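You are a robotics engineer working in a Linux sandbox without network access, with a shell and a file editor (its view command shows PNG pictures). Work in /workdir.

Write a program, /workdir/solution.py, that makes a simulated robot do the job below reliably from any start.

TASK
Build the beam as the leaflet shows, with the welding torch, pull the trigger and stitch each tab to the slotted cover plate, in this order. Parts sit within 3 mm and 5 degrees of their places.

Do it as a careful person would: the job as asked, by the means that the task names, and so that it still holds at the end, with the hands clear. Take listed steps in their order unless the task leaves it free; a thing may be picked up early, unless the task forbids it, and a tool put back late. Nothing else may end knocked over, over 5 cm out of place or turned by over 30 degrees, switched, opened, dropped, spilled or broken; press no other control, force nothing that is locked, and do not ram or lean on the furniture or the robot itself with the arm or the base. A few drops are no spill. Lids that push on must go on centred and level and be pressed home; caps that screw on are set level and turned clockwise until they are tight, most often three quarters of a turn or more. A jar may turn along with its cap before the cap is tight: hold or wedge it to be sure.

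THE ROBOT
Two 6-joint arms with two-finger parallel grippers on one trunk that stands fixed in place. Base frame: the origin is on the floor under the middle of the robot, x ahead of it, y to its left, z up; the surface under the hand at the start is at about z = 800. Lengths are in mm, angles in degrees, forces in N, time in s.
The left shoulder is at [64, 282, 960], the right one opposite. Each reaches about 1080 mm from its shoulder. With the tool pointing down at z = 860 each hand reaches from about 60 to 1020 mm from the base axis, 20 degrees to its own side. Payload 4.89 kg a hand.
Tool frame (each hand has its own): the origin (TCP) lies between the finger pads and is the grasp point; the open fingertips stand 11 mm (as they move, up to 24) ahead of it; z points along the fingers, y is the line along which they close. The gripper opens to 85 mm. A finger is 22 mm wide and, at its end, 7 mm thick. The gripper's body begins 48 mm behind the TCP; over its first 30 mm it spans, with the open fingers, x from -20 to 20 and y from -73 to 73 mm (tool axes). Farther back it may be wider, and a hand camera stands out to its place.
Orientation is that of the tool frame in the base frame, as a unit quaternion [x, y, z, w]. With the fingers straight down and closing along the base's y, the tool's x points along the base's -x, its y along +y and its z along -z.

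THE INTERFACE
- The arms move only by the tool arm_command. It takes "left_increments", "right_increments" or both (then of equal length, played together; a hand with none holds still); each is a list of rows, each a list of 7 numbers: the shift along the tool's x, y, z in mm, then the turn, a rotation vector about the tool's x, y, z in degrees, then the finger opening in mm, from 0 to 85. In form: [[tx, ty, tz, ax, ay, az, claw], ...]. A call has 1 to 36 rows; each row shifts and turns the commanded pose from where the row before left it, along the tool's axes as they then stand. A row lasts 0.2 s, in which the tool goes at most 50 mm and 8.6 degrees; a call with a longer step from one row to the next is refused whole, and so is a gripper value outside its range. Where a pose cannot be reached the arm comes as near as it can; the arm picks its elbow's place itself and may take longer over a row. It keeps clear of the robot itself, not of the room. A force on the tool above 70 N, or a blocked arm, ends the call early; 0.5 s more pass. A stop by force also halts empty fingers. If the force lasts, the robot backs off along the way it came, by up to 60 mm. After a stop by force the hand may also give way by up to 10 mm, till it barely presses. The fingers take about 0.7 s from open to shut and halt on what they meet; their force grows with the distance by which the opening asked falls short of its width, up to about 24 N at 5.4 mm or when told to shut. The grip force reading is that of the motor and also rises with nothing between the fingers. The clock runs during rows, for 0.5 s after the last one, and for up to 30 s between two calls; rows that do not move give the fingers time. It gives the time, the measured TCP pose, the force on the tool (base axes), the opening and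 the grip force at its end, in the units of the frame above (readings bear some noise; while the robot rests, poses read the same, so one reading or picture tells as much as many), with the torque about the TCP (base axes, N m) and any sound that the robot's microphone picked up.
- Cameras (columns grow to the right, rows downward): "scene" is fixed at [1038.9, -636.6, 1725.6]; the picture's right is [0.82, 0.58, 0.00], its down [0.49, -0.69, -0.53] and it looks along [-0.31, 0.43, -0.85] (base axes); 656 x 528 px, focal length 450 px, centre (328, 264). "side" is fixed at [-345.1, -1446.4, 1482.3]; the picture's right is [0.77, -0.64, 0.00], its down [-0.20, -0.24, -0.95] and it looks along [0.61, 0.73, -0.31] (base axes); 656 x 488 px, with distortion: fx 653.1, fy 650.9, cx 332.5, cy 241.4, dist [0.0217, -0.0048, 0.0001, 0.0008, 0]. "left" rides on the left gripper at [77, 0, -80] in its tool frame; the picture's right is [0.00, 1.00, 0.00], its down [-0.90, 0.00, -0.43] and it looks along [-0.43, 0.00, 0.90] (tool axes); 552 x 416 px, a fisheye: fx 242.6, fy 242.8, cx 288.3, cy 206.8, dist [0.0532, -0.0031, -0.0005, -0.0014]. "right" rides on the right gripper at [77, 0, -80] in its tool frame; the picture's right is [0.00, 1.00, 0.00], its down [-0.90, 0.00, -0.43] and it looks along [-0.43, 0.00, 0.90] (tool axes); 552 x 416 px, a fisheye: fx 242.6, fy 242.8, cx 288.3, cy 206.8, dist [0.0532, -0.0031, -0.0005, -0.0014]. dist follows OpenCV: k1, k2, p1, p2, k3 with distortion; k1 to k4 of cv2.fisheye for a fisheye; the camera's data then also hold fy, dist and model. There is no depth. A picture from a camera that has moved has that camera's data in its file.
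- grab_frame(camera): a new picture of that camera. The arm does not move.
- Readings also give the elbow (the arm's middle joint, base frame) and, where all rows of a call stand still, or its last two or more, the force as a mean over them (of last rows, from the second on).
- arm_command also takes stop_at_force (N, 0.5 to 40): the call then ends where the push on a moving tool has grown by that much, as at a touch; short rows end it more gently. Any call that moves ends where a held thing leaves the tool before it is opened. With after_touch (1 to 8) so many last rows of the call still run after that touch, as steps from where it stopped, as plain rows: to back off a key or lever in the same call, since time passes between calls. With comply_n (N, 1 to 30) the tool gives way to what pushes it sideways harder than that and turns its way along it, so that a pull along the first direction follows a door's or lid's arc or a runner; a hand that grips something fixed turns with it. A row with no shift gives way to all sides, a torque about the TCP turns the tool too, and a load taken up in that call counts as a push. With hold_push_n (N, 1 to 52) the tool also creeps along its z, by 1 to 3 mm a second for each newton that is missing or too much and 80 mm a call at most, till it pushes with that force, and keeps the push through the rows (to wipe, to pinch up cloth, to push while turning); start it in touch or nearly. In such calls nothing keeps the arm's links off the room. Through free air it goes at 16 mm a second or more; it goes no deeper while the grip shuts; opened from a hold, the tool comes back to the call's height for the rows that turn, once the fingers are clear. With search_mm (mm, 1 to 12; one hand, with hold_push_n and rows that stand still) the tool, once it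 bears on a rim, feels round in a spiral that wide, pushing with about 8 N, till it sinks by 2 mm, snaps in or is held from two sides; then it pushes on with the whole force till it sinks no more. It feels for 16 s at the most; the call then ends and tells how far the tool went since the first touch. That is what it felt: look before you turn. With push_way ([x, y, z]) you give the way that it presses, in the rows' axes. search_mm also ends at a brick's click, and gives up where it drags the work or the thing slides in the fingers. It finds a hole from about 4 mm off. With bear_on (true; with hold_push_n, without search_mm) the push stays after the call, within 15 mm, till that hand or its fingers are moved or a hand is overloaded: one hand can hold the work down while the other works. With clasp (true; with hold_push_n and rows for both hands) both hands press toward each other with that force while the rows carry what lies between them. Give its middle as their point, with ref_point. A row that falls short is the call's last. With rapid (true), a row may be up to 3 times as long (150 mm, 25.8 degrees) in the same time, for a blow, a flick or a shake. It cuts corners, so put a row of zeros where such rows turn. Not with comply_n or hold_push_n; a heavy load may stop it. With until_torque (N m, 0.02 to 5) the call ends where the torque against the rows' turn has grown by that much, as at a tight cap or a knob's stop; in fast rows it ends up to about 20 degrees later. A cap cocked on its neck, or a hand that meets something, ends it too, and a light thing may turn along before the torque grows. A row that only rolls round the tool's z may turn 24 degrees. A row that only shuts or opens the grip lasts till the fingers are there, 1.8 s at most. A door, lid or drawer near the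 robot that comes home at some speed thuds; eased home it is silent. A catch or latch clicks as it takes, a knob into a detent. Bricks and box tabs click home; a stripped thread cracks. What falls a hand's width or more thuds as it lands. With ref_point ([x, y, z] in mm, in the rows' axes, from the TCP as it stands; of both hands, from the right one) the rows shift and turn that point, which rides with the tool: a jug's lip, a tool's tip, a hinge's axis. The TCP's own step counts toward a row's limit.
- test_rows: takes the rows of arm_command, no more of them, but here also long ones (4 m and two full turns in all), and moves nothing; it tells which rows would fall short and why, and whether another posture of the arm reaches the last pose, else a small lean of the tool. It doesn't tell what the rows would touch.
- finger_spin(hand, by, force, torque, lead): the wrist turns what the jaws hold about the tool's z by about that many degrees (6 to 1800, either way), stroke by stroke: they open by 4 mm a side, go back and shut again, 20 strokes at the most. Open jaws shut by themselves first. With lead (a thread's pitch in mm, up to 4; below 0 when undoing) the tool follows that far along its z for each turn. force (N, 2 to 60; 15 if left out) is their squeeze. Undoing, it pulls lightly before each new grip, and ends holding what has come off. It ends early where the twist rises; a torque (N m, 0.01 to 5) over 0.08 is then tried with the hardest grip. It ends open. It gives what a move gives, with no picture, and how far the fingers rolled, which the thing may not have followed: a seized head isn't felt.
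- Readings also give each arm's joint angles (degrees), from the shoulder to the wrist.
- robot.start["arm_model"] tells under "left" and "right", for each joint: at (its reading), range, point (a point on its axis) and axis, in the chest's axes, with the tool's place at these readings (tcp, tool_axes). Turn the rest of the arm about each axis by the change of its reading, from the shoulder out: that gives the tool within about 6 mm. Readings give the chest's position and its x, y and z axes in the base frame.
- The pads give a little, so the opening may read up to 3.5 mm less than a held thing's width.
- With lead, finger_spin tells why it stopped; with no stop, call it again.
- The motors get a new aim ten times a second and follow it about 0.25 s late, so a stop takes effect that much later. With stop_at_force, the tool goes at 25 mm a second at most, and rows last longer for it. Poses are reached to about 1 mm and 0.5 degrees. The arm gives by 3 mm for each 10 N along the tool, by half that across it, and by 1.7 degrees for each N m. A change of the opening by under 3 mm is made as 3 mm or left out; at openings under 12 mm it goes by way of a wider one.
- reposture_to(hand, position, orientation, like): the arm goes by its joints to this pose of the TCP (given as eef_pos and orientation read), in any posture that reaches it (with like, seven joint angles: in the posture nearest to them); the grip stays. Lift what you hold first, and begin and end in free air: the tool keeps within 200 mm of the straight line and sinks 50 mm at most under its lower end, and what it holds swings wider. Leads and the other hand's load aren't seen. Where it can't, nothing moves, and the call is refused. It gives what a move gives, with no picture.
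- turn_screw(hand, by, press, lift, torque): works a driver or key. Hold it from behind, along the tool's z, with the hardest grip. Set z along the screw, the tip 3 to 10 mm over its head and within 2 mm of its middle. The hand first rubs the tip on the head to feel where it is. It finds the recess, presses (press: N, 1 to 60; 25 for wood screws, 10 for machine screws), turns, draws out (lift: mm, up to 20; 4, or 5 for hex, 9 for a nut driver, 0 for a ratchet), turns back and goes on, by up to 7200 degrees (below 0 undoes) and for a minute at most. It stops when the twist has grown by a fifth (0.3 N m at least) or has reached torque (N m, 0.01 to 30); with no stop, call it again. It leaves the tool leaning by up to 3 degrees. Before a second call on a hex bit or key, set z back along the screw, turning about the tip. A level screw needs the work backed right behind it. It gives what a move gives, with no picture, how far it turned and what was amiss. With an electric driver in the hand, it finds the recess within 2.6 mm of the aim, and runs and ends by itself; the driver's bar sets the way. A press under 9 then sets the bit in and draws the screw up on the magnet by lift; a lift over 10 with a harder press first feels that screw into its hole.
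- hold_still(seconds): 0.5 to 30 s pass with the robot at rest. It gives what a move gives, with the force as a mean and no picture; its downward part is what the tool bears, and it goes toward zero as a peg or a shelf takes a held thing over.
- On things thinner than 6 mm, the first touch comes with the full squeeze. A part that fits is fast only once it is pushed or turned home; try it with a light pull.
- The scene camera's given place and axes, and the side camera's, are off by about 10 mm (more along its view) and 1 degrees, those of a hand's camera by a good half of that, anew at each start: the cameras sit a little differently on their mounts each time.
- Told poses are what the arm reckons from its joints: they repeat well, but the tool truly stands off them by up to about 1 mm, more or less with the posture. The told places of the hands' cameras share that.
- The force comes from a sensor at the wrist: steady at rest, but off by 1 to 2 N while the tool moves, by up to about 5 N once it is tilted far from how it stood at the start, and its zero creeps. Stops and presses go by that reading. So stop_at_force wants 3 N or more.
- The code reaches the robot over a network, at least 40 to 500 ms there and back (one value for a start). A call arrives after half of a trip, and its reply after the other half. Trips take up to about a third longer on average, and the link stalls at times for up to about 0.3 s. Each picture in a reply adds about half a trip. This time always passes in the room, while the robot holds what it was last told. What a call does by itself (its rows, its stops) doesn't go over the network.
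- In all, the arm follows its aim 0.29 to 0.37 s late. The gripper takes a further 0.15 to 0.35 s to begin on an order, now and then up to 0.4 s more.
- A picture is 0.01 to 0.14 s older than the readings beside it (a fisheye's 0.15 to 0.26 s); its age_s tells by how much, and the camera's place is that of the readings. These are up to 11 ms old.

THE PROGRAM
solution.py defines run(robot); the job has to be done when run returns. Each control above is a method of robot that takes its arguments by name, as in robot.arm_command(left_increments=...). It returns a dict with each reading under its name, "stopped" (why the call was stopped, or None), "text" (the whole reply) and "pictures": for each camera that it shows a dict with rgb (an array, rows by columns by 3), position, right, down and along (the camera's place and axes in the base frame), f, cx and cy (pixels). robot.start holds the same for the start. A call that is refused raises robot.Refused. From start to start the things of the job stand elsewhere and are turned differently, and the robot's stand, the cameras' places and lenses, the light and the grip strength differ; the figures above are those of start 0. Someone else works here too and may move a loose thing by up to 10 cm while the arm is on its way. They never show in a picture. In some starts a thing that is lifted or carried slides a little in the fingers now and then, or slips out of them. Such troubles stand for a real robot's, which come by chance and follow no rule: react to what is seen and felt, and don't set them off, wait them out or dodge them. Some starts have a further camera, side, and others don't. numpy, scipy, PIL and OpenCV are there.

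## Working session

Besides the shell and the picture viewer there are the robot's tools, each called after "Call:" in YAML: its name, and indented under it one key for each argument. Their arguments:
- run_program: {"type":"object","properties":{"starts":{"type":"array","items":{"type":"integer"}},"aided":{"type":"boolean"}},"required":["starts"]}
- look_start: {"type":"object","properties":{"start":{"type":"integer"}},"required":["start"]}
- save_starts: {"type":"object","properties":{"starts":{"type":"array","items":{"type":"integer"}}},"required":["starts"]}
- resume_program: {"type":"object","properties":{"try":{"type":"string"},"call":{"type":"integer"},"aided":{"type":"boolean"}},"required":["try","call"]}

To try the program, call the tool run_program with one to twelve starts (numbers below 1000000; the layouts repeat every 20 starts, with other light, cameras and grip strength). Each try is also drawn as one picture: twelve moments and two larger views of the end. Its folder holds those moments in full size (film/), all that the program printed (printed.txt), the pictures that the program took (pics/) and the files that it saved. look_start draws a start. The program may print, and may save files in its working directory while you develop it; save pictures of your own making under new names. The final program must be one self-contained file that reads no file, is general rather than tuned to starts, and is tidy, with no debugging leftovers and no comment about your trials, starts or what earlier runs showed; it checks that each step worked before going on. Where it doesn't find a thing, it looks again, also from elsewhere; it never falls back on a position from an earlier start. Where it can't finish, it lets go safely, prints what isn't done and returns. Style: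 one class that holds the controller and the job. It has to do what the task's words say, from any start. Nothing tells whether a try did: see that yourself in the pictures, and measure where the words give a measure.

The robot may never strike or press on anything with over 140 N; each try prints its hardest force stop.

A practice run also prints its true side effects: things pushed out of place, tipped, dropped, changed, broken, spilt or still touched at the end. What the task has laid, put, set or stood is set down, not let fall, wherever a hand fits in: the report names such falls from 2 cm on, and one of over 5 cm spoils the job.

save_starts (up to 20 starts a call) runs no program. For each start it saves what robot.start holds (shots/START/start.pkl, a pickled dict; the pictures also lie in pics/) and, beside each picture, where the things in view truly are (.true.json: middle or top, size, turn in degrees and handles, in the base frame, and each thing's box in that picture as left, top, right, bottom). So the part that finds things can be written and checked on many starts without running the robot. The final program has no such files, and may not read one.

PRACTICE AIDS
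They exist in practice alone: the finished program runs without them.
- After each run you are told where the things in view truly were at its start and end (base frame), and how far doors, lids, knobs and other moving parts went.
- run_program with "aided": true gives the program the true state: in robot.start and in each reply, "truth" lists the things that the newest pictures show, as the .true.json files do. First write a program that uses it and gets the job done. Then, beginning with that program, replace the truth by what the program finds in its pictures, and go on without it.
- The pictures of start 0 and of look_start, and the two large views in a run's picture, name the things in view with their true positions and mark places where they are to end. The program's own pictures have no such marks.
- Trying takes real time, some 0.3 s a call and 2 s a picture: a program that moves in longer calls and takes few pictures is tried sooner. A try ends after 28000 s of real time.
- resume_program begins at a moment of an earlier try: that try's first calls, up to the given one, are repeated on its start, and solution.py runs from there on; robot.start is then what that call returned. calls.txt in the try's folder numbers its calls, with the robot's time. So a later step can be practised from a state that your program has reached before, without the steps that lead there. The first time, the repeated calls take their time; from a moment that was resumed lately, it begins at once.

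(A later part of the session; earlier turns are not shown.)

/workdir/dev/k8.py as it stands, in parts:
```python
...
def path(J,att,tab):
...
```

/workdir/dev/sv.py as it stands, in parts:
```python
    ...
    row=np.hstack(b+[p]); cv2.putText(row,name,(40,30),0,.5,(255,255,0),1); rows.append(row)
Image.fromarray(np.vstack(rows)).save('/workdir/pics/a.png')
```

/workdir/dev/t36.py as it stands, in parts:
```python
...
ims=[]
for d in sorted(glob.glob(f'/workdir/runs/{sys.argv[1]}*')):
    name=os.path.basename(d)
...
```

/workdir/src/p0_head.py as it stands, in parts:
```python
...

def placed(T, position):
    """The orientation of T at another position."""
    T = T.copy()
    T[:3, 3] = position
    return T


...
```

Call:
run_program:
  starts: [61,62,63,64,65,66,67,68,69,70]

```text
start 61: the program ran to its end; ended at 619 s after 314 calls; force stops 0; side effects: none; picture: runs/072_start61/film.png
truly, at the start (base frame, mm): long notched rail middle [615.0, 297.0, 829.0], turned 0.0 degrees; long notched rail middle [615.0, 257.0, 829.0], turned 0.0 degrees; short cross rib middle [534.0, 187.0, 831.0], turned -90.0 degrees; short cross rib middle [588.0, 187.0, 831.0], turned -90.0 degrees; short cross rib middle [642.0, 187.0, 831.0], turned -90.0 degrees; short cross rib middle [696.0, 187.0, 831.0], turned -90.0 degrees; slotted cover plate middle [615.0, 91.0, 827.0], turned 0.0 degrees; welding torch middle [745.0, -241.0, 814.0], turned -144.0 degrees; trigger mode dial middle [730.0, 495.0, 1068.0], turned to 0.0 degrees (shut 0.0, open 70.0); beam parts board middle [615.0, 185.0, 812.0], turned -90.0 degrees; welding magnet middle [555.0, 376.0, 808.0], turned 10.0 degrees; steel test coupon middle [550.0, -285.0, 803.0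], turned -86.0 degrees; gas test button middle [733.0, 562.0, 985.0], slid to -0.0 (shut 0.0, open 4.0); beam jig middle [585.0, -85.0, 813.0], turned -90.0 degrees; current dial middle [730.0, 615.0, 1068.0], turned to 100.0 degrees (shut 0.0, open 200.0); leaflet middle [865.0, 160.0, 933.0], turned -90.0 degrees
truly, at the end (base frame, mm): long notched rail middle [565.0, -85.0, 832.0], turned -90.0 degrees; long notched rail middle [605.0, -85.0, 832.0], turned -90.0 degrees; short cross rib middle [585.0, -160.0, 834.0], turned 1.0 degrees; short cross rib middle [586.0, -110.0, 835.0], turned 0.0 degrees; short cross rib middle [585.0, -60.0, 835.0], turned 0.0 degrees; short cross rib middle [586.0, -10.0, 835.0], turned 0.0 degrees; slotted cover plate middle [585.0, -85.0, 855.0], turned -90.0 degrees; welding torch middle [743.0, -241.0, 814.0], turned -143.0 degrees; welding magnet middle [555.0, 376.0, 808.0], turned 10.0 degrees; magnetic earth clamp middle [545.0, 515.0, 831.0], turned -90.0 degrees; wire brush middle [545.0, -550.0, 820.0], turned 93.0 degrees; steel test coupon middle [550.0, -285.0, 803.0], turned -86.0 degrees; trigger mode dial middle [730.0, 495.0, 1068.0], turned to 0.0 degrees (shut 0.0, open 70.0); pliers middle [632.0, -512.0, 808.0], turned -82.0 degrees; gas test button middle [733.0, 562.0, 985.0], slid to -0.0 (shut 0.0, open 4.0); beam parts board middle [615.0, 185.0, 812.0], turned -90.0 degrees
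truly, parts that move: trigger mode dial turns from 0 (shut) to 70 (open) degrees: 0 at the start, 0 to 0 on the way, 0 at the end; gas test button slides from 0 (shut) to 4 (open) mm: -0 at the start, -0 to -0 on the way, -0 at the end; current dial turns from 0 (shut) to 200 (open) degrees: 100 at the start, 100 to 100 on the way, 100 at the end; torch trigger slides from 0 (shut) to 4 (open) mm: -0 at the start, -0 to 4.1 on the way, -0 at the end
The beam is built, each tab is stitched and the torch is back in its place.

start 62: the program ran to its end; ended at 763 s after 343 calls; force stops 0; side effects: none; picture: runs/072_start62/film.png
truly, at the start (base frame, mm): long notched rail middle [601.0, 245.0, 829.0], turned 1.0 degrees; long notched rail middle [602.0, 205.0, 829.0], turned 1.0 degrees; short cross rib middle [522.0, 134.0, 831.0], turned -89.0 degrees; short cross rib middle [576.0, 135.0, 831.0], turned -89.0 degrees; short cross rib middle [630.0, 135.0, 831.0], turned -89.0 degrees; short cross rib middle [684.0, 136.0, 831.0], turned -89.0 degrees; slotted cover plate middle [604.0, 39.0, 827.0], turned 1.0 degrees; welding torch middle [745.0, -291.0, 814.0], turned -144.0 degrees; trigger mode dial middle [730.0, 445.0, 1068.0], turned to 0.0 degrees (shut 0.0, open 70.0); steel test coupon middle [550.0, -335.0, 803.0], turned -86.0 degrees; steel test coupon middle [695.0, -348.0, 803.0], turned -95.0 degrees; welding magnet middle [555.0, 326.0, 808.0], turned 10.0 degrees; gas test button middle [733.0, 512.0, 985.0], slid to -0.0 (shut 0.0, open 4.0); beam jig middle [585.0, -135.0, 813.0], turned -90.0 degrees; torch trigger middle [761.0, -368.0, 815.0], slid to -0.0 (shut 0.0, open 4.0); beam parts board middle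 [603.0, 133.0, 812.0], turned -89.0 degrees
truly, at the end (base frame, mm): long notched rail middle [565.0, -136.0, 832.0], turned -90.0 degrees; long notched rail middle [605.0, -135.0, 832.0], turned -90.0 degrees; short cross rib middle [586.0, -210.0, 835.0], turned 0.0 degrees; short cross rib middle [586.0, -160.0, 834.0], turned 0.0 degrees; short cross rib middle [586.0, -110.0, 835.0], turned 0.0 degrees; short cross rib middle [586.0, -61.0, 835.0], turned 0.0 degrees; slotted cover plate middle [585.0, -136.0, 855.0], turned -90.0 degrees; welding torch middle [742.0, -290.0, 814.0], turned -143.0 degrees; magnetic earth clamp middle [545.0, 465.0, 831.0], turned -90.0 degrees; welding magnet middle [555.0, 326.0, 808.0], turned 10.0 degrees; steel test coupon middle [550.0, -335.0, 803.0], turned -86.0 degrees; wire brush middle [545.0, -600.0, 820.0], turned 93.0 degrees; trigger mode dial middle [730.0, 445.0, 1068.0], turned to 0.0 degrees (shut 0.0, open 70.0); gas test button middle [733.0, 512.0, 985.0], slid to -0.0 (shut 0.0, open 4.0); pliers middle [632.0, -562.0, 808.0], turned -82.0 degrees; welder power switch middle [730.0, 580.0, 985.0], turned to 90.0 degrees (shut 0.0, open 90.0)
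truly, parts that move: trigger mode dial turns from 0 (shut) to 70 (open) degrees: 0 at the start, 0 to 0 on the way, 0 at the end; gas test button slides from 0 (shut) to 4 (open) mm: -0 at the start, -0 to -0 on the way, -0 at the end; torch trigger slides from 0 (shut) to 4 (open) mm: -0 at the start, -0 to 4.1 on the way, -0 at the end; current dial turns from 0 (shut) to 200 (open) degrees: 100 at the start, 100 to 100 on the way, 100 at the end; welder power switch turns from 0 (shut) to 90 (open) degrees: 90 at the start, 90 to 90 on the way, 90 at the end
The beam is built, each tab is stitched and the torch is back in its place.

start 63: the program ran to its end; ended at 722 s after 309 calls; force stops 0; side effects: none; picture: runs/072_start63/film.png
truly, at the start (base frame, mm): long notched rail middle [615.0, 247.0, 829.0], turned 0.0 degrees; long notched rail middle [615.0, 207.0, 829.0], turned 0.0 degrees; short cross rib middle [534.0, 137.0, 831.0], turned -90.0 degrees; short cross rib middle [588.0, 137.0, 831.0], turned -90.0 degrees; short cross rib middle [642.0, 137.0, 831.0], turned -90.0 degrees; short cross rib middle [696.0, 137.0, 831.0], turned -90.0 degrees; slotted cover plate middle [615.0, 41.0, 827.0], turned 0.0 degrees; welding torch middle [745.0, -291.0, 814.0], turned -144.0 degrees; beam jig middle [585.0, -135.0, 813.0], turned -90.0 degrees; trigger mode dial middle [730.0, 445.0, 1068.0], turned to 0.0 degrees (shut 0.0, open 70.0); welding magnet middle [555.0, 326.0, 808.0], turned 10.0 degrees; beam parts board middle [615.0, 135.0, 812.0], turned -90.0 degrees; steel test coupon middle [550.0, -335.0, 803.0], turned -86.0 degrees; gas nozzle middle [720.0, -117.0, 813.0], turned -144.0 degrees; magnetic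 earth clamp middle [545.0, 465.0, 831.0], turned -90.0 degrees; gas test button middle [733.0, 512.0, 985.0], slid to -0.0 (shut 0.0, open 4.0)
truly, at the end (base frame, mm): long notched rail middle [565.0, -135.0, 832.0], turned -90.0 degrees; long notched rail middle [605.0, -135.0, 832.0], turned -90.0 degrees; short cross rib middle [585.0, -210.0, 834.0], turned 0.0 degrees; short cross rib middle [585.0, -160.0, 834.0], turned 0.0 degrees; short cross rib middle [585.0, -110.0, 834.0], turned 0.0 degrees; short cross rib middle [585.0, -61.0, 834.0], turned 0.0 degrees; slotted cover plate middle [585.0, -135.0, 854.0], turned -90.0 degrees; welding torch middle [742.0, -291.0, 814.0], turned -144.0 degrees; magnetic earth clamp middle [545.0, 465.0, 831.0], turned -90.0 degrees; welding magnet middle [555.0, 326.0, 808.0], turned 10.0 degrees; steel test coupon middle [550.0, -335.0, 803.0], turned -86.0 degrees; wire brush middle [545.0, -600.0, 820.0], turned 93.0 degrees; trigger mode dial middle [730.0, 445.0, 1068.0], turned to 0.0 degrees (shut 0.0, open 70.0); gas test button middle [733.0, 512.0, 985.0], slid to -0.0 (shut 0.0, open 4.0); pliers middle [632.0, -562.0, 808.0], turned -82.0 degrees; steel test coupon middle [693.0, -368.0, 803.0], turned -99.0 degrees
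truly, parts that move: trigger mode dial turns from 0 (shut) to 70 (open) degrees: 0 at the start, 0 to 0 on the way, 0 at the end; gas test button slides from 0 (shut) to 4 (open) mm: -0 at the start, -0 to -0 on the way, -0 at the end; current dial turns from 0 (shut) to 200 (open) degrees: 100 at the start, 100 to 100 on the way, 100 at the end; torch trigger slides from 0 (shut) to 4 (open) mm: -0 at the start, -0 to 4.1 on the way, -0 at the end
The beam is built, each tab is stitched and the torch is back in its place.

start 64: the program ran to its end; ended at 659 s after 318 calls; force stops 0; side effects: none; picture: runs/072_start64/film.png
truly, at the start (base frame, mm): long notched rail middle [715.0, 347.0, 829.0], turned 0.0 degrees; long notched rail middle [715.0, 307.0, 829.0], turned 0.0 degrees; short cross rib middle [634.0, 237.0, 831.0], turned -90.0 degrees; short cross rib middle [688.0, 237.0, 831.0], turned -90.0 degrees; short cross rib middle [742.0, 237.0, 831.0], turned -90.0 degrees; short cross rib middle [796.0, 237.0, 831.0], turned -90.0 degrees; slotted cover plate middle [715.0, 141.0, 827.0], turned 0.0 degrees; welding torch middle [845.0, -191.0, 814.0], turned -144.0 degrees; trigger mode dial middle [830.0, 545.0, 1068.0], turned to 0.0 degrees (shut 0.0, open 70.0); beam jig middle [685.0, -35.0, 813.0], turned -90.0 degrees; steel test coupon middle [650.0, -235.0, 803.0], turned -86.0 degrees; welding magnet middle [655.0, 426.0, 808.0], turned 10.0 degrees; magnetic earth clamp middle [645.0, 565.0, 831.0], turned -90.0 degrees; current dial middle [830.0, 665.0, 1068.0], turned to 100.0 degrees (shut 0.0, open 200.0); beam parts board middle [715.0, 235.0, 812.0], turned -90.0 degrees; gas nozzle middle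 [820.0, -17.0, 813.0], turned -144.0 degrees
truly, at the end (base frame, mm): long notched rail middle [665.0, -36.0, 832.0], turned -90.0 degrees; long notched rail middle [705.0, -35.0, 832.0], turned -90.0 degrees; short cross rib middle [685.0, -110.0, 834.0], turned 0.0 degrees; short cross rib middle [685.0, -60.0, 834.0], turned 0.0 degrees; short cross rib middle [685.0, -11.0, 834.0], turned 0.0 degrees; short cross rib middle [685.0, 39.0, 834.0], turned 0.0 degrees; slotted cover plate middle [685.0, -35.0, 854.0], turned -90.0 degrees; welding torch middle [843.0, -191.0, 814.0], turned -143.0 degrees; wire brush middle [645.0, -500.0, 820.0], turned 93.0 degrees; welding magnet middle [655.0, 426.0, 808.0], turned 10.0 degrees; magnetic earth clamp middle [645.0, 565.0, 831.0], turned -90.0 degrees; steel test coupon middle [650.0, -235.0, 803.0], turned -86.0 degrees; pliers middle [732.0, -462.0, 808.0], turned -82.0 degrees; beam parts board middle [715.0, 235.0, 812.0], turned -90.0 degrees
truly, parts that move: trigger mode dial turns from 0 (shut) to 70 (open) degrees: 0 at the start, 0 to 0 on the way, 0 at the end; current dial turns from 0 (shut) to 200 (open) degrees: 100 at the start, 100 to 100 on the way, 100 at the end; torch trigger slides from 0 (shut) to 4 (open) mm: -0 at the start, -0 to 4 on the way, -0 at the end; welder power switch turns from 0 (shut) to 90 (open) degrees: 90 at the start, 90 to 90 on the way, 90 at the end
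The beam is built, each tab is stitched and the torch is back in its place.

start 65: the program ran to its end; ended at 786 s after 372 calls; force stops 0; side effects: none; picture: runs/072_start65/film.png
truly, at the start (base frame, mm): long notched rail middle [715.0, 197.0, 829.0], turned 0.0 degrees; long notched rail middle [715.0, 157.0, 829.0], turned 0.0 degrees; short cross rib middle [634.0, 87.0, 831.0], turned -90.0 degrees; short cross rib middle [688.0, 87.0, 831.0], turned -90.0 degrees; short cross rib middle [742.0, 87.0, 831.0], turned -90.0 degrees; short cross rib middle [796.0, 87.0, 831.0], turned -90.0 degrees; slotted cover plate middle [715.0, -9.0, 827.0], turned 0.0 degrees; welding torch middle [845.0, -341.0, 814.0], turned -144.0 degrees; welding magnet middle [655.0, 276.0, 808.0], turned 10.0 degrees; steel test coupon middle [650.0, -385.0, 803.0], turned -86.0 degrees; beam jig middle [685.0, -185.0, 813.0], turned -90.0 degrees; magnetic earth clamp middle [645.0, 415.0, 831.0], turned -90.0 degrees; trigger mode dial middle [830.0, 395.0, 1068.0], turned to 0.0 degrees (shut 0.0, open 70.0); beam parts board middle [715.0, 85.0, 812.0], turned -90.0 degrees; steel test coupon middle [773.0, -418.0, 803.0], turned -118.0 degrees; gas nozzle middle [820.0, -167.0, 813.0], turned -144.0 degrees
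truly, at the end (base frame, mm): long notched rail middle [665.0, -187.0, 832.0], turned -90.0 degrees; long notched rail middle [705.0, -187.0, 832.0], turned -90.0 degrees; short cross rib middle [685.0, -262.0, 835.0], turned 0.0 degrees; short cross rib middle [685.0, -212.0, 834.0], turned 0.0 degrees; short cross rib middle [685.0, -162.0, 835.0], turned 0.0 degrees; short cross rib middle [685.0, -112.0, 835.0], turned 0.0 degrees; slotted cover plate middle [684.0, -186.0, 855.0], turned -90.0 degrees; welding torch middle [843.0, -340.0, 814.0], turned -144.0 degrees; magnetic earth clamp middle [645.0, 415.0, 831.0], turned -90.0 degrees; steel test coupon middle [650.0, -385.0, 803.0], turned -86.0 degrees; welding magnet middle [655.0, 276.0, 808.0], turned 10.0 degrees; wire brush middle [645.0, -650.0, 820.0], turned 93.0 degrees; trigger mode dial middle [830.0, 395.0, 1068.0], turned to 0.0 degrees (shut 0.0, open 70.0); beam jig middle [685.0, -187.0, 813.0], turned -90.0 degrees; gas test button middle [832.0, 462.0, 985.0], slid to -0.0 (shut 0.0, open 4.0); pliers middle [713.0, -618.0, 808.0], turned -89.0 degrees
truly, parts that move: trigger mode dial turns from 0 (shut) to 70 (open) degrees: 0 at the start, 0 to 0 on the way, 0 at the end; torch trigger slides from 0 (shut) to 4 (open) mm: -0 at the start, -0 to 4.1 on the way, -0 at the end; gas test button slides from 0 (shut) to 4 (open) mm: -0 at the start, -0 to -0 on the way, -0 at the end; current dial turns from 0 (shut) to 200 (open) degrees: 100 at the start, 100 to 100 on the way, 100 at the end
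The beam is built, each tab is stitched and the torch is back in its place.

start 66: the program ran to its end; ended at 678 s after 332 calls; force stops 0; side effects: none; picture: runs/072_start66/film.png
truly, at the start (base frame, mm): long notched rail middle [615.0, 347.0, 829.0], turned 0.0 degrees; long notched rail middle [615.0, 307.0, 829.0], turned 0.0 degrees; short cross rib middle [534.0, 237.0, 831.0], turned -90.0 degrees; short cross rib middle [588.0, 237.0, 831.0], turned -90.0 degrees; short cross rib middle [642.0, 237.0, 831.0], turned -90.0 degrees; short cross rib middle [696.0, 237.0, 831.0], turned -90.0 degrees; slotted cover plate middle [615.0, 141.0, 827.0], turned 0.0 degrees; welding torch middle [745.0, -191.0, 814.0], turned -144.0 degrees; trigger mode dial middle [730.0, 545.0, 1068.0], turned to 0.0 degrees (shut 0.0, open 70.0); welding magnet middle [555.0, 426.0, 808.0], turned 10.0 degrees; beam parts board middle [615.0, 235.0, 812.0], turned -90.0 degrees; gas test button middle [733.0, 612.0, 985.0], slid to -0.0 (shut 0.0, open 4.0); beam jig middle [585.0, -35.0, 813.0], turned -90.0 degrees; steel test coupon middle [550.0, -235.0, 803.0], turned -86.0 degrees; magnetic earth clamp middle [545.0, 565.0, 831.0], turned -90.0 degrees; current dial middle [730.0, 665.0, 1068.0], turned to 100.0 degrees (shut 0.0, open 200.0)
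truly, at the end (base frame, mm): long notched rail middle [566.0, -37.0, 832.0], turned -90.0 degrees; long notched rail middle [606.0, -36.0, 832.0], turned -90.0 degrees; short cross rib middle [586.0, -111.0, 835.0], turned 0.0 degrees; short cross rib middle [586.0, -61.0, 834.0], turned 0.0 degrees; short cross rib middle [586.0, -11.0, 835.0], turned 0.0 degrees; short cross rib middle [586.0, 39.0, 835.0], turned 0.0 degrees; slotted cover plate middle [585.0, -37.0, 855.0], turned -90.0 degrees; welding torch middle [743.0, -190.0, 814.0], turned -144.0 degrees; wire brush middle [545.0, -500.0, 820.0], turned 93.0 degrees; welding magnet middle [555.0, 426.0, 808.0], turned 10.0 degrees; magnetic earth clamp middle [545.0, 565.0, 831.0], turned -90.0 degrees; steel test coupon middle [550.0, -235.0, 803.0], turned -86.0 degrees; pliers middle [632.0, -462.0, 808.0], turned -82.0 degrees; trigger mode dial middle [730.0, 545.0, 1068.0], turned to 0.0 degrees (shut 0.0, open 70.0); beam parts board middle [615.0, 235.0, 812.0], turned -90.0 degrees; steel test coupon middle [658.0, -241.0, 803.0], turned -109.0 degrees
truly, parts that move: trigger mode dial turns from 0 (shut) to 70 (open) degrees: 0 at the start, 0 to 0 on the way, 0 at the end; gas test button slides from 0 (shut) to 4 (open) mm: -0 at the start, -0 to -0 on the way, -0 at the end; current dial turns from 0 (shut) to 200 (open) degrees: 100 at the start, 100 to 100 on the way, 100 at the end; torch trigger slides from 0 (shut) to 4 (open) mm: -0 at the start, -0 to 4.1 on the way, -0 at the end
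The beam is built, each tab is stitched and the torch is back in its place.

start 67: the program ran to its end; ended at 646 s after 308 calls; force stops 0; side effects: none; picture: runs/072_start67/film.png
truly, at the start (base frame, mm): long notched rail middle [665.0, 247.0, 829.0], turned 0.0 degrees; long notched rail middle [665.0, 207.0, 829.0], turned 0.0 degrees; short cross rib middle [584.0, 137.0, 831.0], turned -90.0 degrees; short cross rib middle [638.0, 137.0, 831.0], turned -90.0 degrees; short cross rib middle [692.0, 137.0, 831.0], turned -90.0 degrees; short cross rib middle [746.0, 137.0, 831.0], turned -90.0 degrees; slotted cover plate middle [665.0, 41.0, 827.0], turned 0.0 degrees; welding torch middle [795.0, -291.0, 814.0], turned -144.0 degrees; trigger mode dial middle [780.0, 445.0, 1068.0], turned to 0.0 degrees (shut 0.0, open 70.0); welding magnet middle [605.0, 326.0, 808.0], turned 10.0 degrees; magnetic earth clamp middle [595.0, 465.0, 831.0], turned -90.0 degrees; steel test coupon middle [600.0, -335.0, 803.0], turned -86.0 degrees; current dial middle [780.0, 565.0, 1068.0], turned to 100.0 degrees (shut 0.0, open 200.0); beam parts board middle [665.0, 135.0, 812.0], turned -90.0 degrees; beam jig middle [635.0, -135.0, 813.0], turned -90.0 degrees; welder power switch middle [780.0, 580.0, 985.0], turned to 90.0 degrees (shut 0.0, open 90.0)
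truly, at the end (base frame, mm): long notched rail middle [615.0, -135.0, 832.0], turned -90.0 degrees; long notched rail middle [655.0, -135.0, 832.0], turned -90.0 degrees; short cross rib middle [635.0, -210.0, 834.0], turned 0.0 degrees; short cross rib middle [635.0, -160.0, 834.0], turned 0.0 degrees; short cross rib middle [635.0, -110.0, 834.0], turned 0.0 degrees; short cross rib middle [636.0, -61.0, 834.0], turned 0.0 degrees; slotted cover plate middle [635.0, -136.0, 854.0], turned -90.0 degrees; welding torch middle [791.0, -292.0, 814.0], turned -143.0 degrees; magnetic earth clamp middle [595.0, 465.0, 831.0], turned -90.0 degrees; welding magnet middle [605.0, 326.0, 808.0], turned 10.0 degrees; steel test coupon middle [600.0, -335.0, 803.0], turned -86.0 degrees; wire brush middle [595.0, -600.0, 820.0], turned 93.0 degrees; trigger mode dial middle [780.0, 445.0, 1068.0], turned to 0.0 degrees (shut 0.0, open 70.0); steel test coupon middle [693.0, -356.0, 803.0], turned -102.0 degrees; pliers middle [677.0, -564.0, 808.0], turned -91.0 degrees; welder power switch middle [780.0, 580.0, 985.0], turned to 90.0 degrees (shut 0.0, open 90.0)
truly, parts that move: trigger mode dial turns from 0 (shut) to 70 (open) degrees: 0 at the start, 0 to 0 on the way, 0 at the end; current dial turns from 0 (shut) to 200 (open) degrees: 100 at the start, 100 to 100 on the way, 100 at the end; welder power switch turns from 0 (shut) to 90 (open) degrees: 90 at the start, 90 to 90 on the way, 90 at the end; torch trigger slides from 0 (shut) to 4 (open) mm: -0 at the start, -0 to 4.1 on the way, -0 at the end; gas test button slides from 0 (shut) to 4 (open) mm: -0 at the start, -0 to -0 on the way, -0 at the end
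The beam is built, each tab is stitched and the torch is back in its place.

start 68: the program ran to its end; ended at 621 s after 318 calls; force stops 0; side effects: none; picture: runs/072_start68/film.png
truly, at the start (base frame, mm): long notched rail middle [615.0, 247.0, 829.0], turned 0.0 degrees; long notched rail middle [615.0, 207.0, 829.0], turned 0.0 degrees; short cross rib middle [534.0, 137.0, 831.0], turned -90.0 degrees; short cross rib middle [588.0, 137.0, 831.0], turned -90.0 degrees; short cross rib middle [642.0, 137.0, 831.0], turned -90.0 degrees; short cross rib middle [696.0, 137.0, 831.0], turned -90.0 degrees; slotted cover plate middle [615.0, 41.0, 827.0], turned 0.0 degrees; welding torch middle [745.0, -291.0, 814.0], turned -144.0 degrees; beam jig middle [585.0, -135.0, 813.0], turned -90.0 degrees; trigger mode dial middle [730.0, 445.0, 1068.0], turned to 0.0 degrees (shut 0.0, open 70.0); gas nozzle middle [720.0, -117.0, 813.0], turned -144.0 degrees; steel test coupon middle [550.0, -335.0, 803.0], turned -86.0 degrees; welding magnet middle [555.0, 326.0, 808.0], turned 10.0 degrees; beam parts board middle [615.0, 135.0, 812.0], turned -90.0 degrees; steel test coupon middle [645.0, -361.0, 803.0], turned -85.0 degrees; magnetic earth clamp middle [545.0, 465.0, 831.0], turned -90.0 degrees
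truly, at the end (base frame, mm): long notched rail middle [565.0, -135.0, 832.0], turned -90.0 degrees; long notched rail middle [605.0, -135.0, 832.0], turned -90.0 degrees; short cross rib middle [585.0, -210.0, 834.0], turned 0.0 degrees; short cross rib middle [585.0, -160.0, 834.0], turned 0.0 degrees; short cross rib middle [585.0, -110.0, 834.0], turned 0.0 degrees; short cross rib middle [585.0, -61.0, 834.0], turned 0.0 degrees; slotted cover plate middle [585.0, -136.0, 854.0], turned -90.0 degrees; welding torch middle [744.0, -290.0, 814.0], turned -144.0 degrees; magnetic earth clamp middle [545.0, 465.0, 831.0], turned -90.0 degrees; welding magnet middle [555.0, 326.0, 808.0], turned 10.0 degrees; steel test coupon middle [550.0, -335.0, 803.0], turned -86.0 degrees; wire brush middle [545.0, -600.0, 820.0], turned 93.0 degrees; steel test coupon middle [645.0, -361.0, 803.0], turned -85.0 degrees; pliers middle [632.0, -562.0, 808.0], turned -82.0 degrees; beam jig middle [585.0, -135.0, 813.0], turned -90.0 degrees; beam parts board middle [615.0, 135.0, 812.0], turned -90.0 degrees
truly, parts that move: trigger mode dial turns from 0 (shut) to 70 (open) degrees: 0 at the start, 0 to 0 on the way, 0 at the end; gas test button slides from 0 (shut) to 4 (open) mm: -0 at the start, -0 to -0 on the way, -0 at the end; current dial turns from 0 (shut) to 200 (open) degrees: 100 at the start, 100 to 100 on the way, 100 at the end; torch trigger slides from 0 (shut) to 4 (open) mm: -0 at the start, -0 to 4.1 on the way, -0 at the end
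The beam is built, each tab is stitched and the torch is back in its place.

start 69: the program ran to its end; ended at 635 s after 309 calls; force stops 0; side effects: none; picture: runs/072_start69/film.png
truly, at the start (base frame, mm): long notched rail middle [665.0, 297.0, 829.0], turned 0.0 degrees; long notched rail middle [665.0, 257.0, 829.0], turned 0.0 degrees; short cross rib middle [584.0, 187.0, 831.0], turned -90.0 degrees; short cross rib middle [638.0, 187.0, 831.0], turned -90.0 degrees; short cross rib middle [692.0, 187.0, 831.0], turned -90.0 degrees; short cross rib middle [746.0, 187.0, 831.0], turned -90.0 degrees; slotted cover plate middle [665.0, 91.0, 827.0], turned 0.0 degrees; welding torch middle [795.0, -241.0, 814.0], turned -144.0 degrees; trigger mode dial middle [780.0, 495.0, 1068.0], turned to 0.0 degrees (shut 0.0, open 70.0); beam parts board middle [665.0, 185.0, 812.0], turned -90.0 degrees; welding magnet middle [605.0, 376.0, 808.0], turned 10.0 degrees; beam jig middle [635.0, -85.0, 813.0], turned -90.0 degrees; magnetic earth clamp middle [595.0, 515.0, 831.0], turned -90.0 degrees; gas test button middle [782.0, 562.0, 985.0], slid to -0.0 (shut 0.0, open 4.0); steel test coupon middle [600.0, -285.0, 803.0], turned -86.0 degrees; leaflet middle [915.0, 160.0, 933.0], turned -90.0 degrees
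truly, at the end (base frame, mm): long notched rail middle [615.0, -85.0, 832.0], turned -90.0 degrees; long notched rail middle [655.0, -85.0, 832.0], turned -90.0 degrees; short cross rib middle [636.0, -160.0, 834.0], turned 0.0 degrees; short cross rib middle [636.0, -110.0, 835.0], turned 0.0 degrees; short cross rib middle [636.0, -60.0, 834.0], turned 0.0 degrees; short cross rib middle [636.0, -11.0, 835.0], turned 0.0 degrees; slotted cover plate middle [635.0, -85.0, 855.0], turned -90.0 degrees; welding torch middle [793.0, -241.0, 814.0], turned -144.0 degrees; welding magnet middle [605.0, 376.0, 808.0], turned 10.0 degrees; magnetic earth clamp middle [595.0, 515.0, 831.0], turned -90.0 degrees; wire brush middle [595.0, -550.0, 820.0], turned 93.0 degrees; steel test coupon middle [600.0, -285.0, 803.0], turned -86.0 degrees; pliers middle [683.0, -512.0, 808.0], turned -82.0 degrees; steel test coupon middle [720.0, -313.0, 803.0], turned -110.0 degrees; beam parts board middle [665.0, 185.0, 812.0], turned -90.0 degrees
truly, parts that move: trigger mode dial turns from 0 (shut) to 70 (open) degrees: 0 at the start, 0 to 0 on the way, 0 at the end; gas test button slides from 0 (shut) to 4 (open) mm: -0 at the start, -0 to -0 on the way, -0 at the end; torch trigger slides from 0 (shut) to 4 (open) mm: -0 at the start, -0 to 4.1 on the way, -0 at the end
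The beam is built, each tab is stitched and the torch is back in its place.

start 70: the program ran to its end; ended at 692 s after 345 calls; force stops 0; side effects: none; picture: runs/072_start70/film.png
truly, at the start (base frame, mm): long notched rail middle [615.0, 297.0, 829.0], turned 0.0 degrees; long notched rail middle [615.0, 257.0, 829.0], turned 0.0 degrees; short cross rib middle [534.0, 187.0, 831.0], turned -90.0 degrees; short cross rib middle [588.0, 187.0, 831.0], turned -90.0 degrees; short cross rib middle [642.0, 187.0, 831.0], turned -90.0 degrees; short cross rib middle [696.0, 187.0, 831.0], turned -90.0 degrees; slotted cover plate middle [615.0, 91.0, 827.0], turned 0.0 degrees; welding torch middle [745.0, -241.0, 814.0], turned -144.0 degrees; trigger mode dial middle [730.0, 495.0, 1068.0], turned to 0.0 degrees (shut 0.0, open 70.0); welding magnet middle [555.0, 376.0, 808.0], turned 10.0 degrees; beam parts board middle [615.0, 185.0, 812.0], turned -90.0 degrees; gas test button middle [732.0, 562.0, 985.0], slid to -0.0 (shut 0.0, open 4.0); magnetic earth clamp middle [545.0, 515.0, 831.0], turned -90.0 degrees; beam jig middle [585.0, -85.0, 813.0], turned -90.0 degrees; steel test coupon middle [550.0, -285.0, 803.0], turned -86.0 degrees; current dial middle [730.0, 615.0, 1068.0], turned to 100.0 degrees (shut 0.0, open 200.0)
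truly, at the end (base frame, mm): long notched rail middle [565.0, -85.0, 832.0], turned -90.0 degrees; long notched rail middle [605.0, -86.0, 832.0], turned -90.0 degrees; short cross rib middle [584.0, -160.0, 834.0], turned 0.0 degrees; short cross rib middle [585.0, -110.0, 834.0], turned 0.0 degrees; short cross rib middle [585.0, -60.0, 834.0], turned 0.0 degrees; short cross rib middle [585.0, -11.0, 834.0], turned -1.0 degrees; slotted cover plate middle [584.0, -86.0, 854.0], turned -90.0 degrees; welding torch middle [742.0, -241.0, 814.0], turned -144.0 degrees; welding magnet middle [555.0, 376.0, 808.0], turned 10.0 degrees; wire brush middle [545.0, -550.0, 820.0], turned 93.0 degrees; magnetic earth clamp middle [545.0, 515.0, 831.0], turned -90.0 degrees; steel test coupon middle [550.0, -285.0, 803.0], turned -86.0 degrees; trigger mode dial middle [730.0, 495.0, 1068.0], turned to 0.0 degrees (shut 0.0, open 70.0); pliers middle [633.0, -512.0, 808.0], turned -82.0 degrees; current dial middle [730.0, 615.0, 1068.0], turned to 100.0 degrees (shut 0.0, open 200.0); beam parts board middle [615.0, 185.0, 812.0], turned -90.0 degrees
truly, parts that move: trigger mode dial turns from 0 (shut) to 70 (open) degrees: 0 at the start, 0 to 0 on the way, 0 at the end; gas test button slides from 0 (shut) to 4 (open) mm: -0 at the start, -0 to -0 on the way, -0 at the end; current dial turns from 0 (shut) to 200 (open) degrees: 100 at the start, 100 to 100 on the way, 100 at the end; torch trigger slides from 0 (shut) to 4 (open) mm: -0 at the start, -0 to 4 on the way, -0 at the end
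The beam is built, each tab is stitched and the torch is back in its place.
```

```bash
cd /workdir; ls runs/072_start61 runs/072_start61/film; ls runs/072_start61/pics | wc -l; ls runs/072_start61/pics | tail -30; tail -45 runs/072_start61/calls.txt | cut -c1-150
```

```text
runs/072_start61:
calls.txt
film
film.png
pics
printed.txt
solution.py

runs/072_start61/film:
00_0s.png
01_31s.png
02_57s.png
03_93s.png
04_122s.png
05_150s.png
06_189s.png
07_239s.png
08_297s.png
09_421s.png
10_520s.png
11_619s.png
150
298_left.json
298_left.png
302_left.json
302_left.png
305_left.json
305_left.png
310_left.json
310_left.png
313_left.json
313_left.png
317_left.json
317_left.png
321_left.json
321_left.png
325_left.json
325_left.png
333_left.json
333_left.png
334_right.json
334_right.png
337_left.json
337_left.png
338_right.json
338_right.png
349_left.json
349_left.png
350_right.json
350_right.png
359_right.json
359_right.png
270 503.9 s grab_frame
271 511.5 s arm_command
272 515.1 s hold_still
273 517.2 s arm_command
274 517.4 s grab_frame
275 520.3 s arm_command
276 522.1 s arm_command
277 522.2 s grab_frame
278 529.8 s arm_command
279 533.5 s hold_still
280 535.4 s arm_command
281 535.6 s grab_frame
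282 537.2 s arm_command
283 541.0 s arm_command
284 543.4 s arm_command
285 545.7 s arm_command
286 548.3 s arm_command
287 552.2 s arm_command
288 552.3 s grab_frame
289 553.0 s grab_frame
290 558.7 s arm_command
291 560.8 s arm_command
292 561.0 s grab_frame
293 561.3 s grab_frame
294 563.4 s arm_command
295 564.8 s arm_command
296 566.1 s arm_command
297 567.5 s arm_command
298 570.3 s arm_command
299 573.3 s arm_command
300 575.8 s arm_command
301 577.6 s arm_command
302 579.1 s arm_command
303 579.3 s grab_frame
304 579.5 s grab_frame
305 582.5 s arm_command
306 588.6 s arm_command
307 591.2 s arm_command
308 595.3 s arm_command
309 597.8 s arm_command
310 599.6 s arm_command
311 601.4 s arm_command
312 604.9 s arm_command
313 605.0 s grab_frame
314 618.8 s arm_command
```

View /workdir/runs/072_start61/film.png

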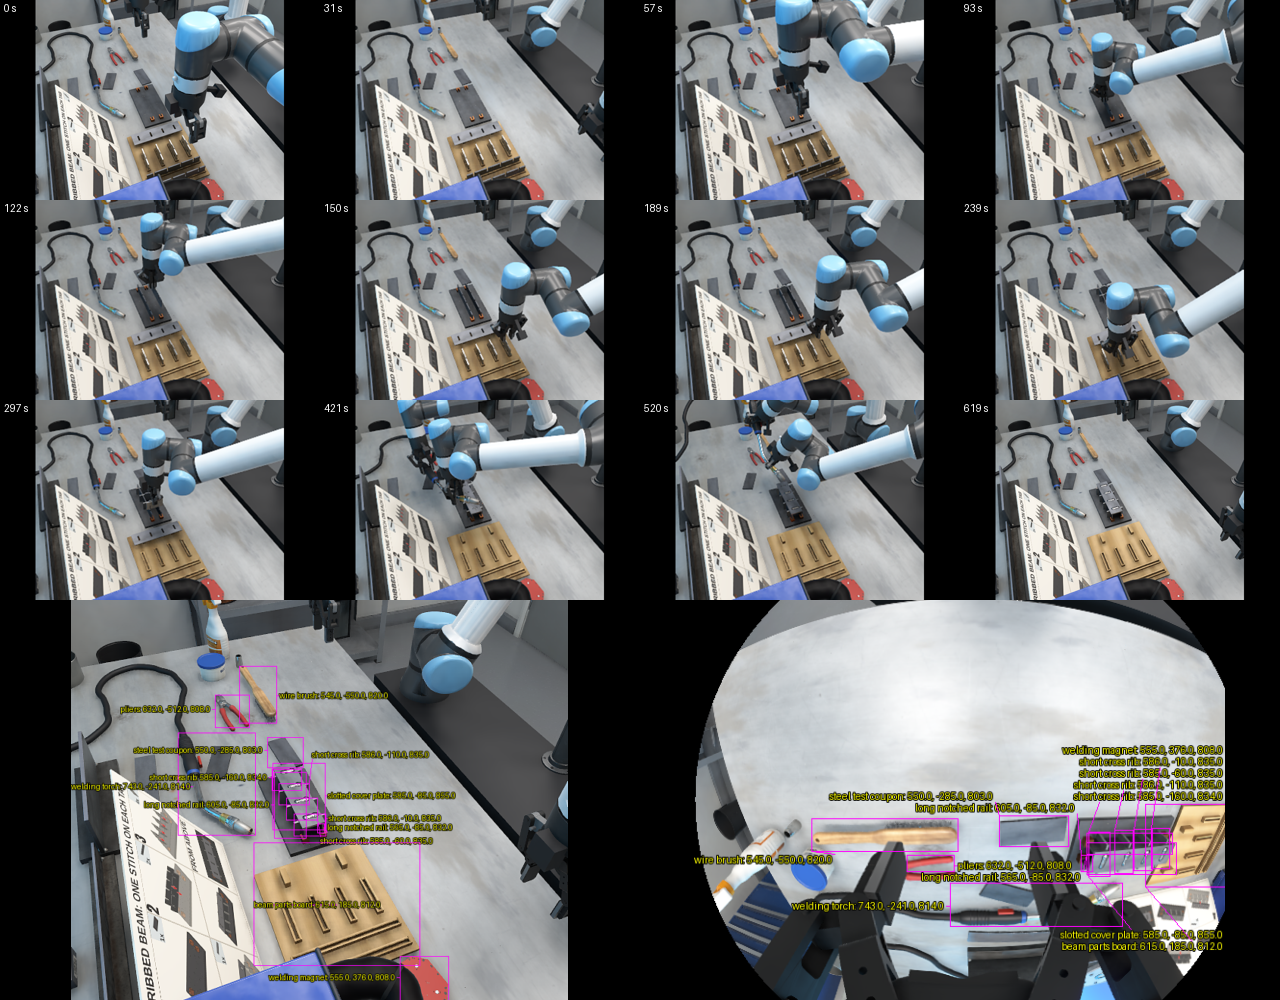

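```bash
cd /workdir; cat runs/072_start61/pics/359_right.json; cat > dev/fin.py <<'E'
# bead sheet for runs of the final file: python fin.py RUN [starts]
import sys,glob,os,json,cv2,numpy as np
def proj(c,P):
    R=np.array([c['right'],c['down'],c['along']]); p=(P-np.array(c['position']))@R.T
    r=np.hypot(p[...,0],p[...,1])+1e-9; a=np.arctan2(r,p[...,2]); d=c['dist']
    b=a*(1+a**2*np.polyval(d[3::-1],a**2))
    return np.array([c['cx'],c['cy']])+np.array([c['f'],c.get('fy',c['f'])])*p[...,:2]*(b/r)[...,None]
rows=[]
for d in sorted(glob.glob(f'/workdir/runs/{sys.argv[1]}*'), key=lambda p:int(p.split('start')[-1])):
    if len(sys.argv)>2 and d.split('start')[-1] not in sys.argv[2:]: continue
    fs=sorted(glob.glob(d+'/pics/*.png'),key=lambda f:int(os.path.basename(f).split('_')[0]))
    # last run of >=6 left pictures in a row that is followed by a right one: its last but one is the last hover view
    names=[os.path.basename(f) for f in fs]; run=0; last=None
    for i,n in enumerate(names):
        if 'left' in n: run+=1
        else:
            if run>=6: last=i-2
            run=0
    a=cv2.imread(fs[last])
    a=cv2.resize(a[20:260,130:450],None,fx=1.5,fy=1.5,interpolation=cv2.INTER_CUBIC)
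    e=cv2.imread(sorted(glob.glob(d+'/film/*.png'))[-1])
    cv2.putText(a,os.path.basename(d)+' '+names[last],(5,20),0,.5,(0,255,255),1)
    rows.append(a)
while len(rows)%3: rows.append(rows[0]*0)
cv2.imwrite('/workdir/pics/a.png',np.vstack([np.hstack(rows[i:i+3]) for i in range(0,len(rows),3)]))
E
python dev/fin.py 072
```

```text
{"position": [704.2, -362.8, 1180.9], "right": [-0.004, 1.0, 0.0018], "down": [0.9028, 0.0028, 0.43], "along": [0.43, 0.0033, -0.9028], "f": 242.6, "cx": 288.3, "cy": 206.8, "fy": 242.8, "dist": [0.0532, -0.0031, -0.0005, -0.0014], "model": "fisheye", "age_s": 0.244}
```

View /workdir/pics/a.png

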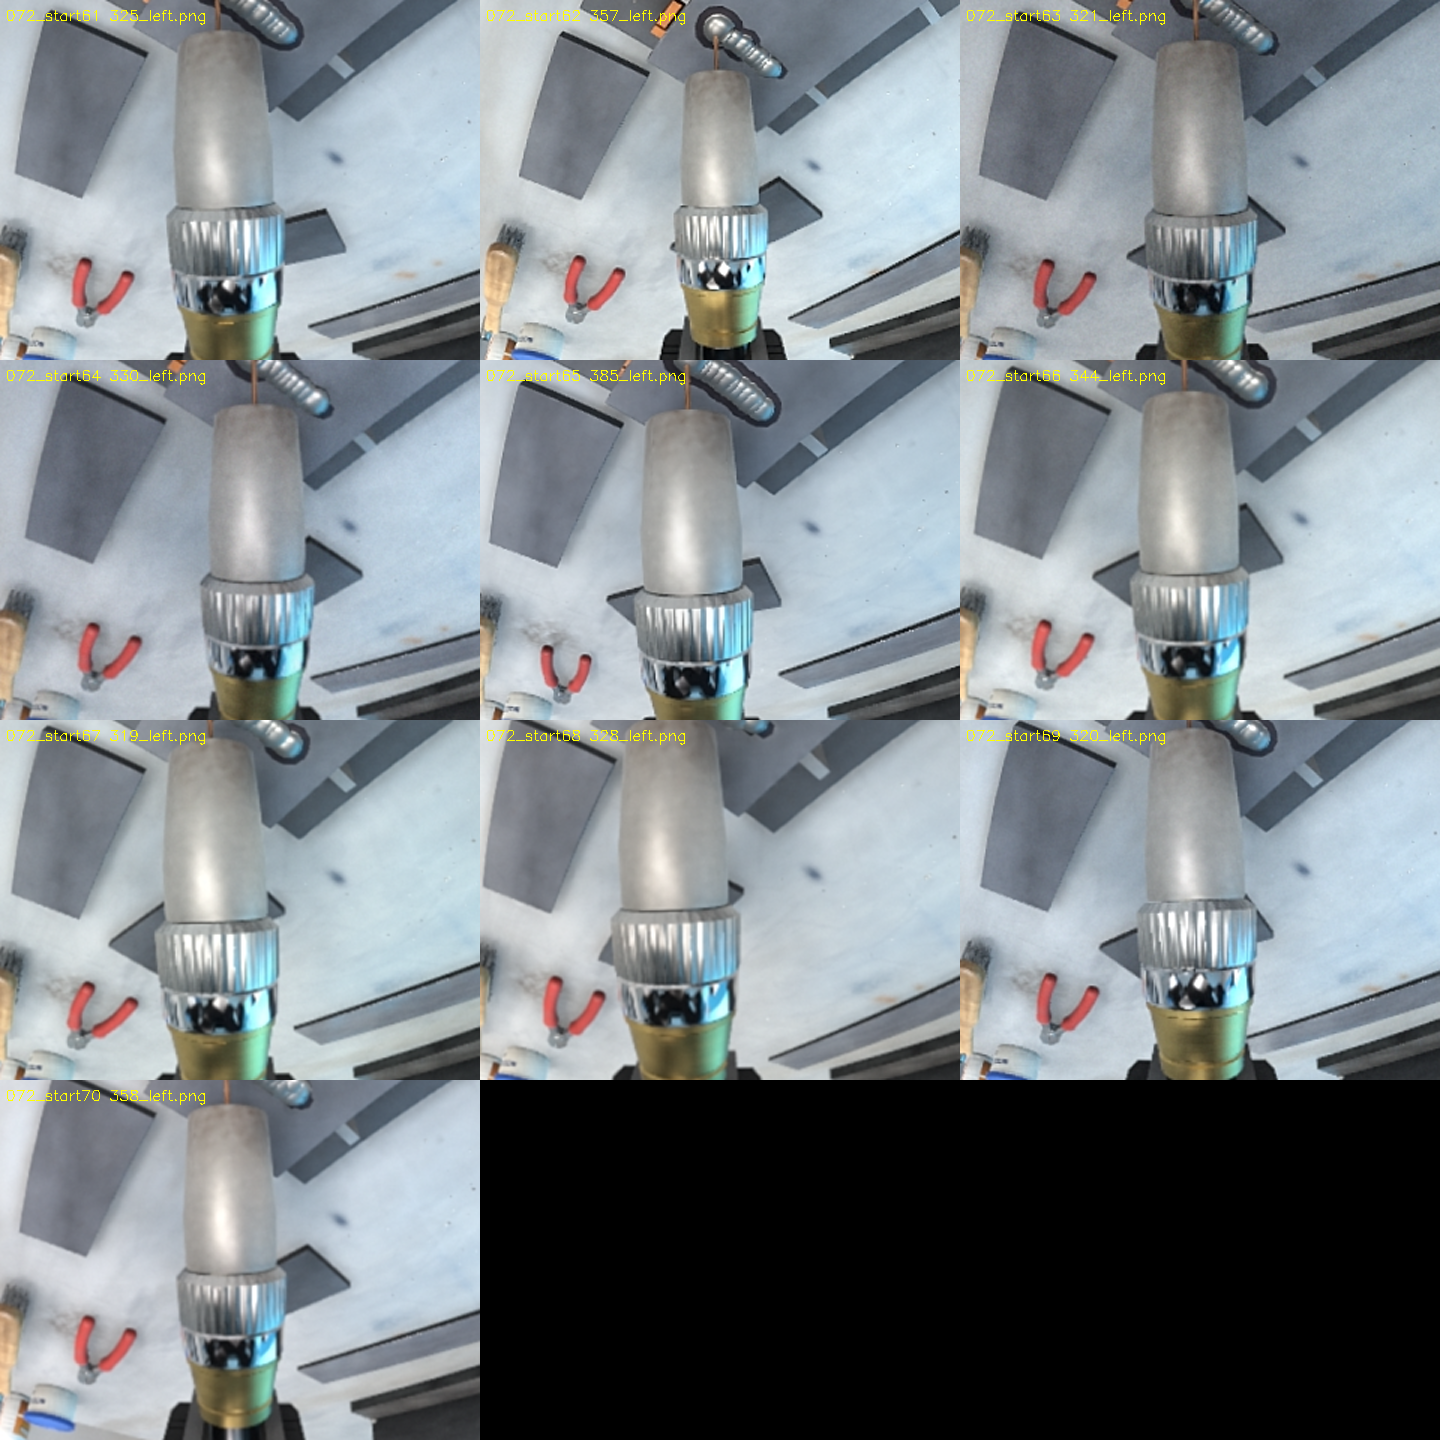

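```bash
cd /workdir; cat > dev/fin.py <<'E'
# bead sheet for runs of the final file: python fin.py RUN [starts]
import sys,glob,os,json,cv2,numpy as np
rows=[]
for d in sorted(glob.glob(f'/workdir/runs/{sys.argv[1]}*'), key=lambda p:int(p.split('start')[-1])):
    if len(sys.argv)>2 and d.split('start')[-1] not in sys.argv[2:]: continue
    fs=[f for f in sorted(glob.glob(d+'/pics/*.png'),key=lambda f:int(os.path.basename(f).split('_')[0])) if not os.path.basename(f).startswith('000')]
    calls=[l.split() for l in open(d+'/calls.txt') if l.strip()]
    grabs=[i for i,c in enumerate(calls) if c[-1]=='grab_frame']
    assert len(grabs)==len(fs),(len(grabs),len(fs))
    holds=[i for i,c in enumerate(calls) if c[-1]=='hold_still' and float(c[1])-float(calls[i-1][1])>3]
    tiles=[]
    for h in holds[:6]:
        k=next(n for n,g in enumerate(grabs) if g>h)
        a=cv2.imread(fs[k])[0:110,220:380]
        tiles.append(cv2.resize(a,(232,160),interpolation=cv2.INTER_CUBIC))
    while len(tiles)<5: tiles.append(np.zeros((160,232,3),np.uint8))
    e=cv2.imread(fs[-1])[100:260,370:530]
    row=np.hstack(tiles[:5]+[cv2.resize(e,(160,160))])
    cv2.putText(row,os.path.basename(d)+f' passes {len(holds)}',(5,150),0,.5,(0,255,255),1)
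    rows.append(row); print(os.path.basename(d),len(holds),open(d+'/printed.txt').read().strip()[-200:])
cv2.imwrite('/workdir/pics/a.png',np.vstack(rows))
E
python dev/fin.py 072
```

```text
072_start61 4 The beam is built, each tab is stitched and the torch is back in its place.
072_start62 4 The beam is built, each tab is stitched and the torch is back in its place.
072_start63 4 The beam is built, each tab is stitched and the torch is back in its place.
072_start64 6 The beam is built, each tab is stitched and the torch is back in its place.
072_start65 4 The beam is built, each tab is stitched and the torch is back in its place.
072_start66 4 The beam is built, each tab is stitched and the torch is back in its place.
072_start67 4 The beam is built, each tab is stitched and the torch is back in its place.
072_start68 4 The beam is built, each tab is stitched and the torch is back in its place.
072_start69 4 The beam is built, each tab is stitched and the torch is back in its place.
072_start70 5 The beam is built, each tab is stitched and the torch is back in its place.
```

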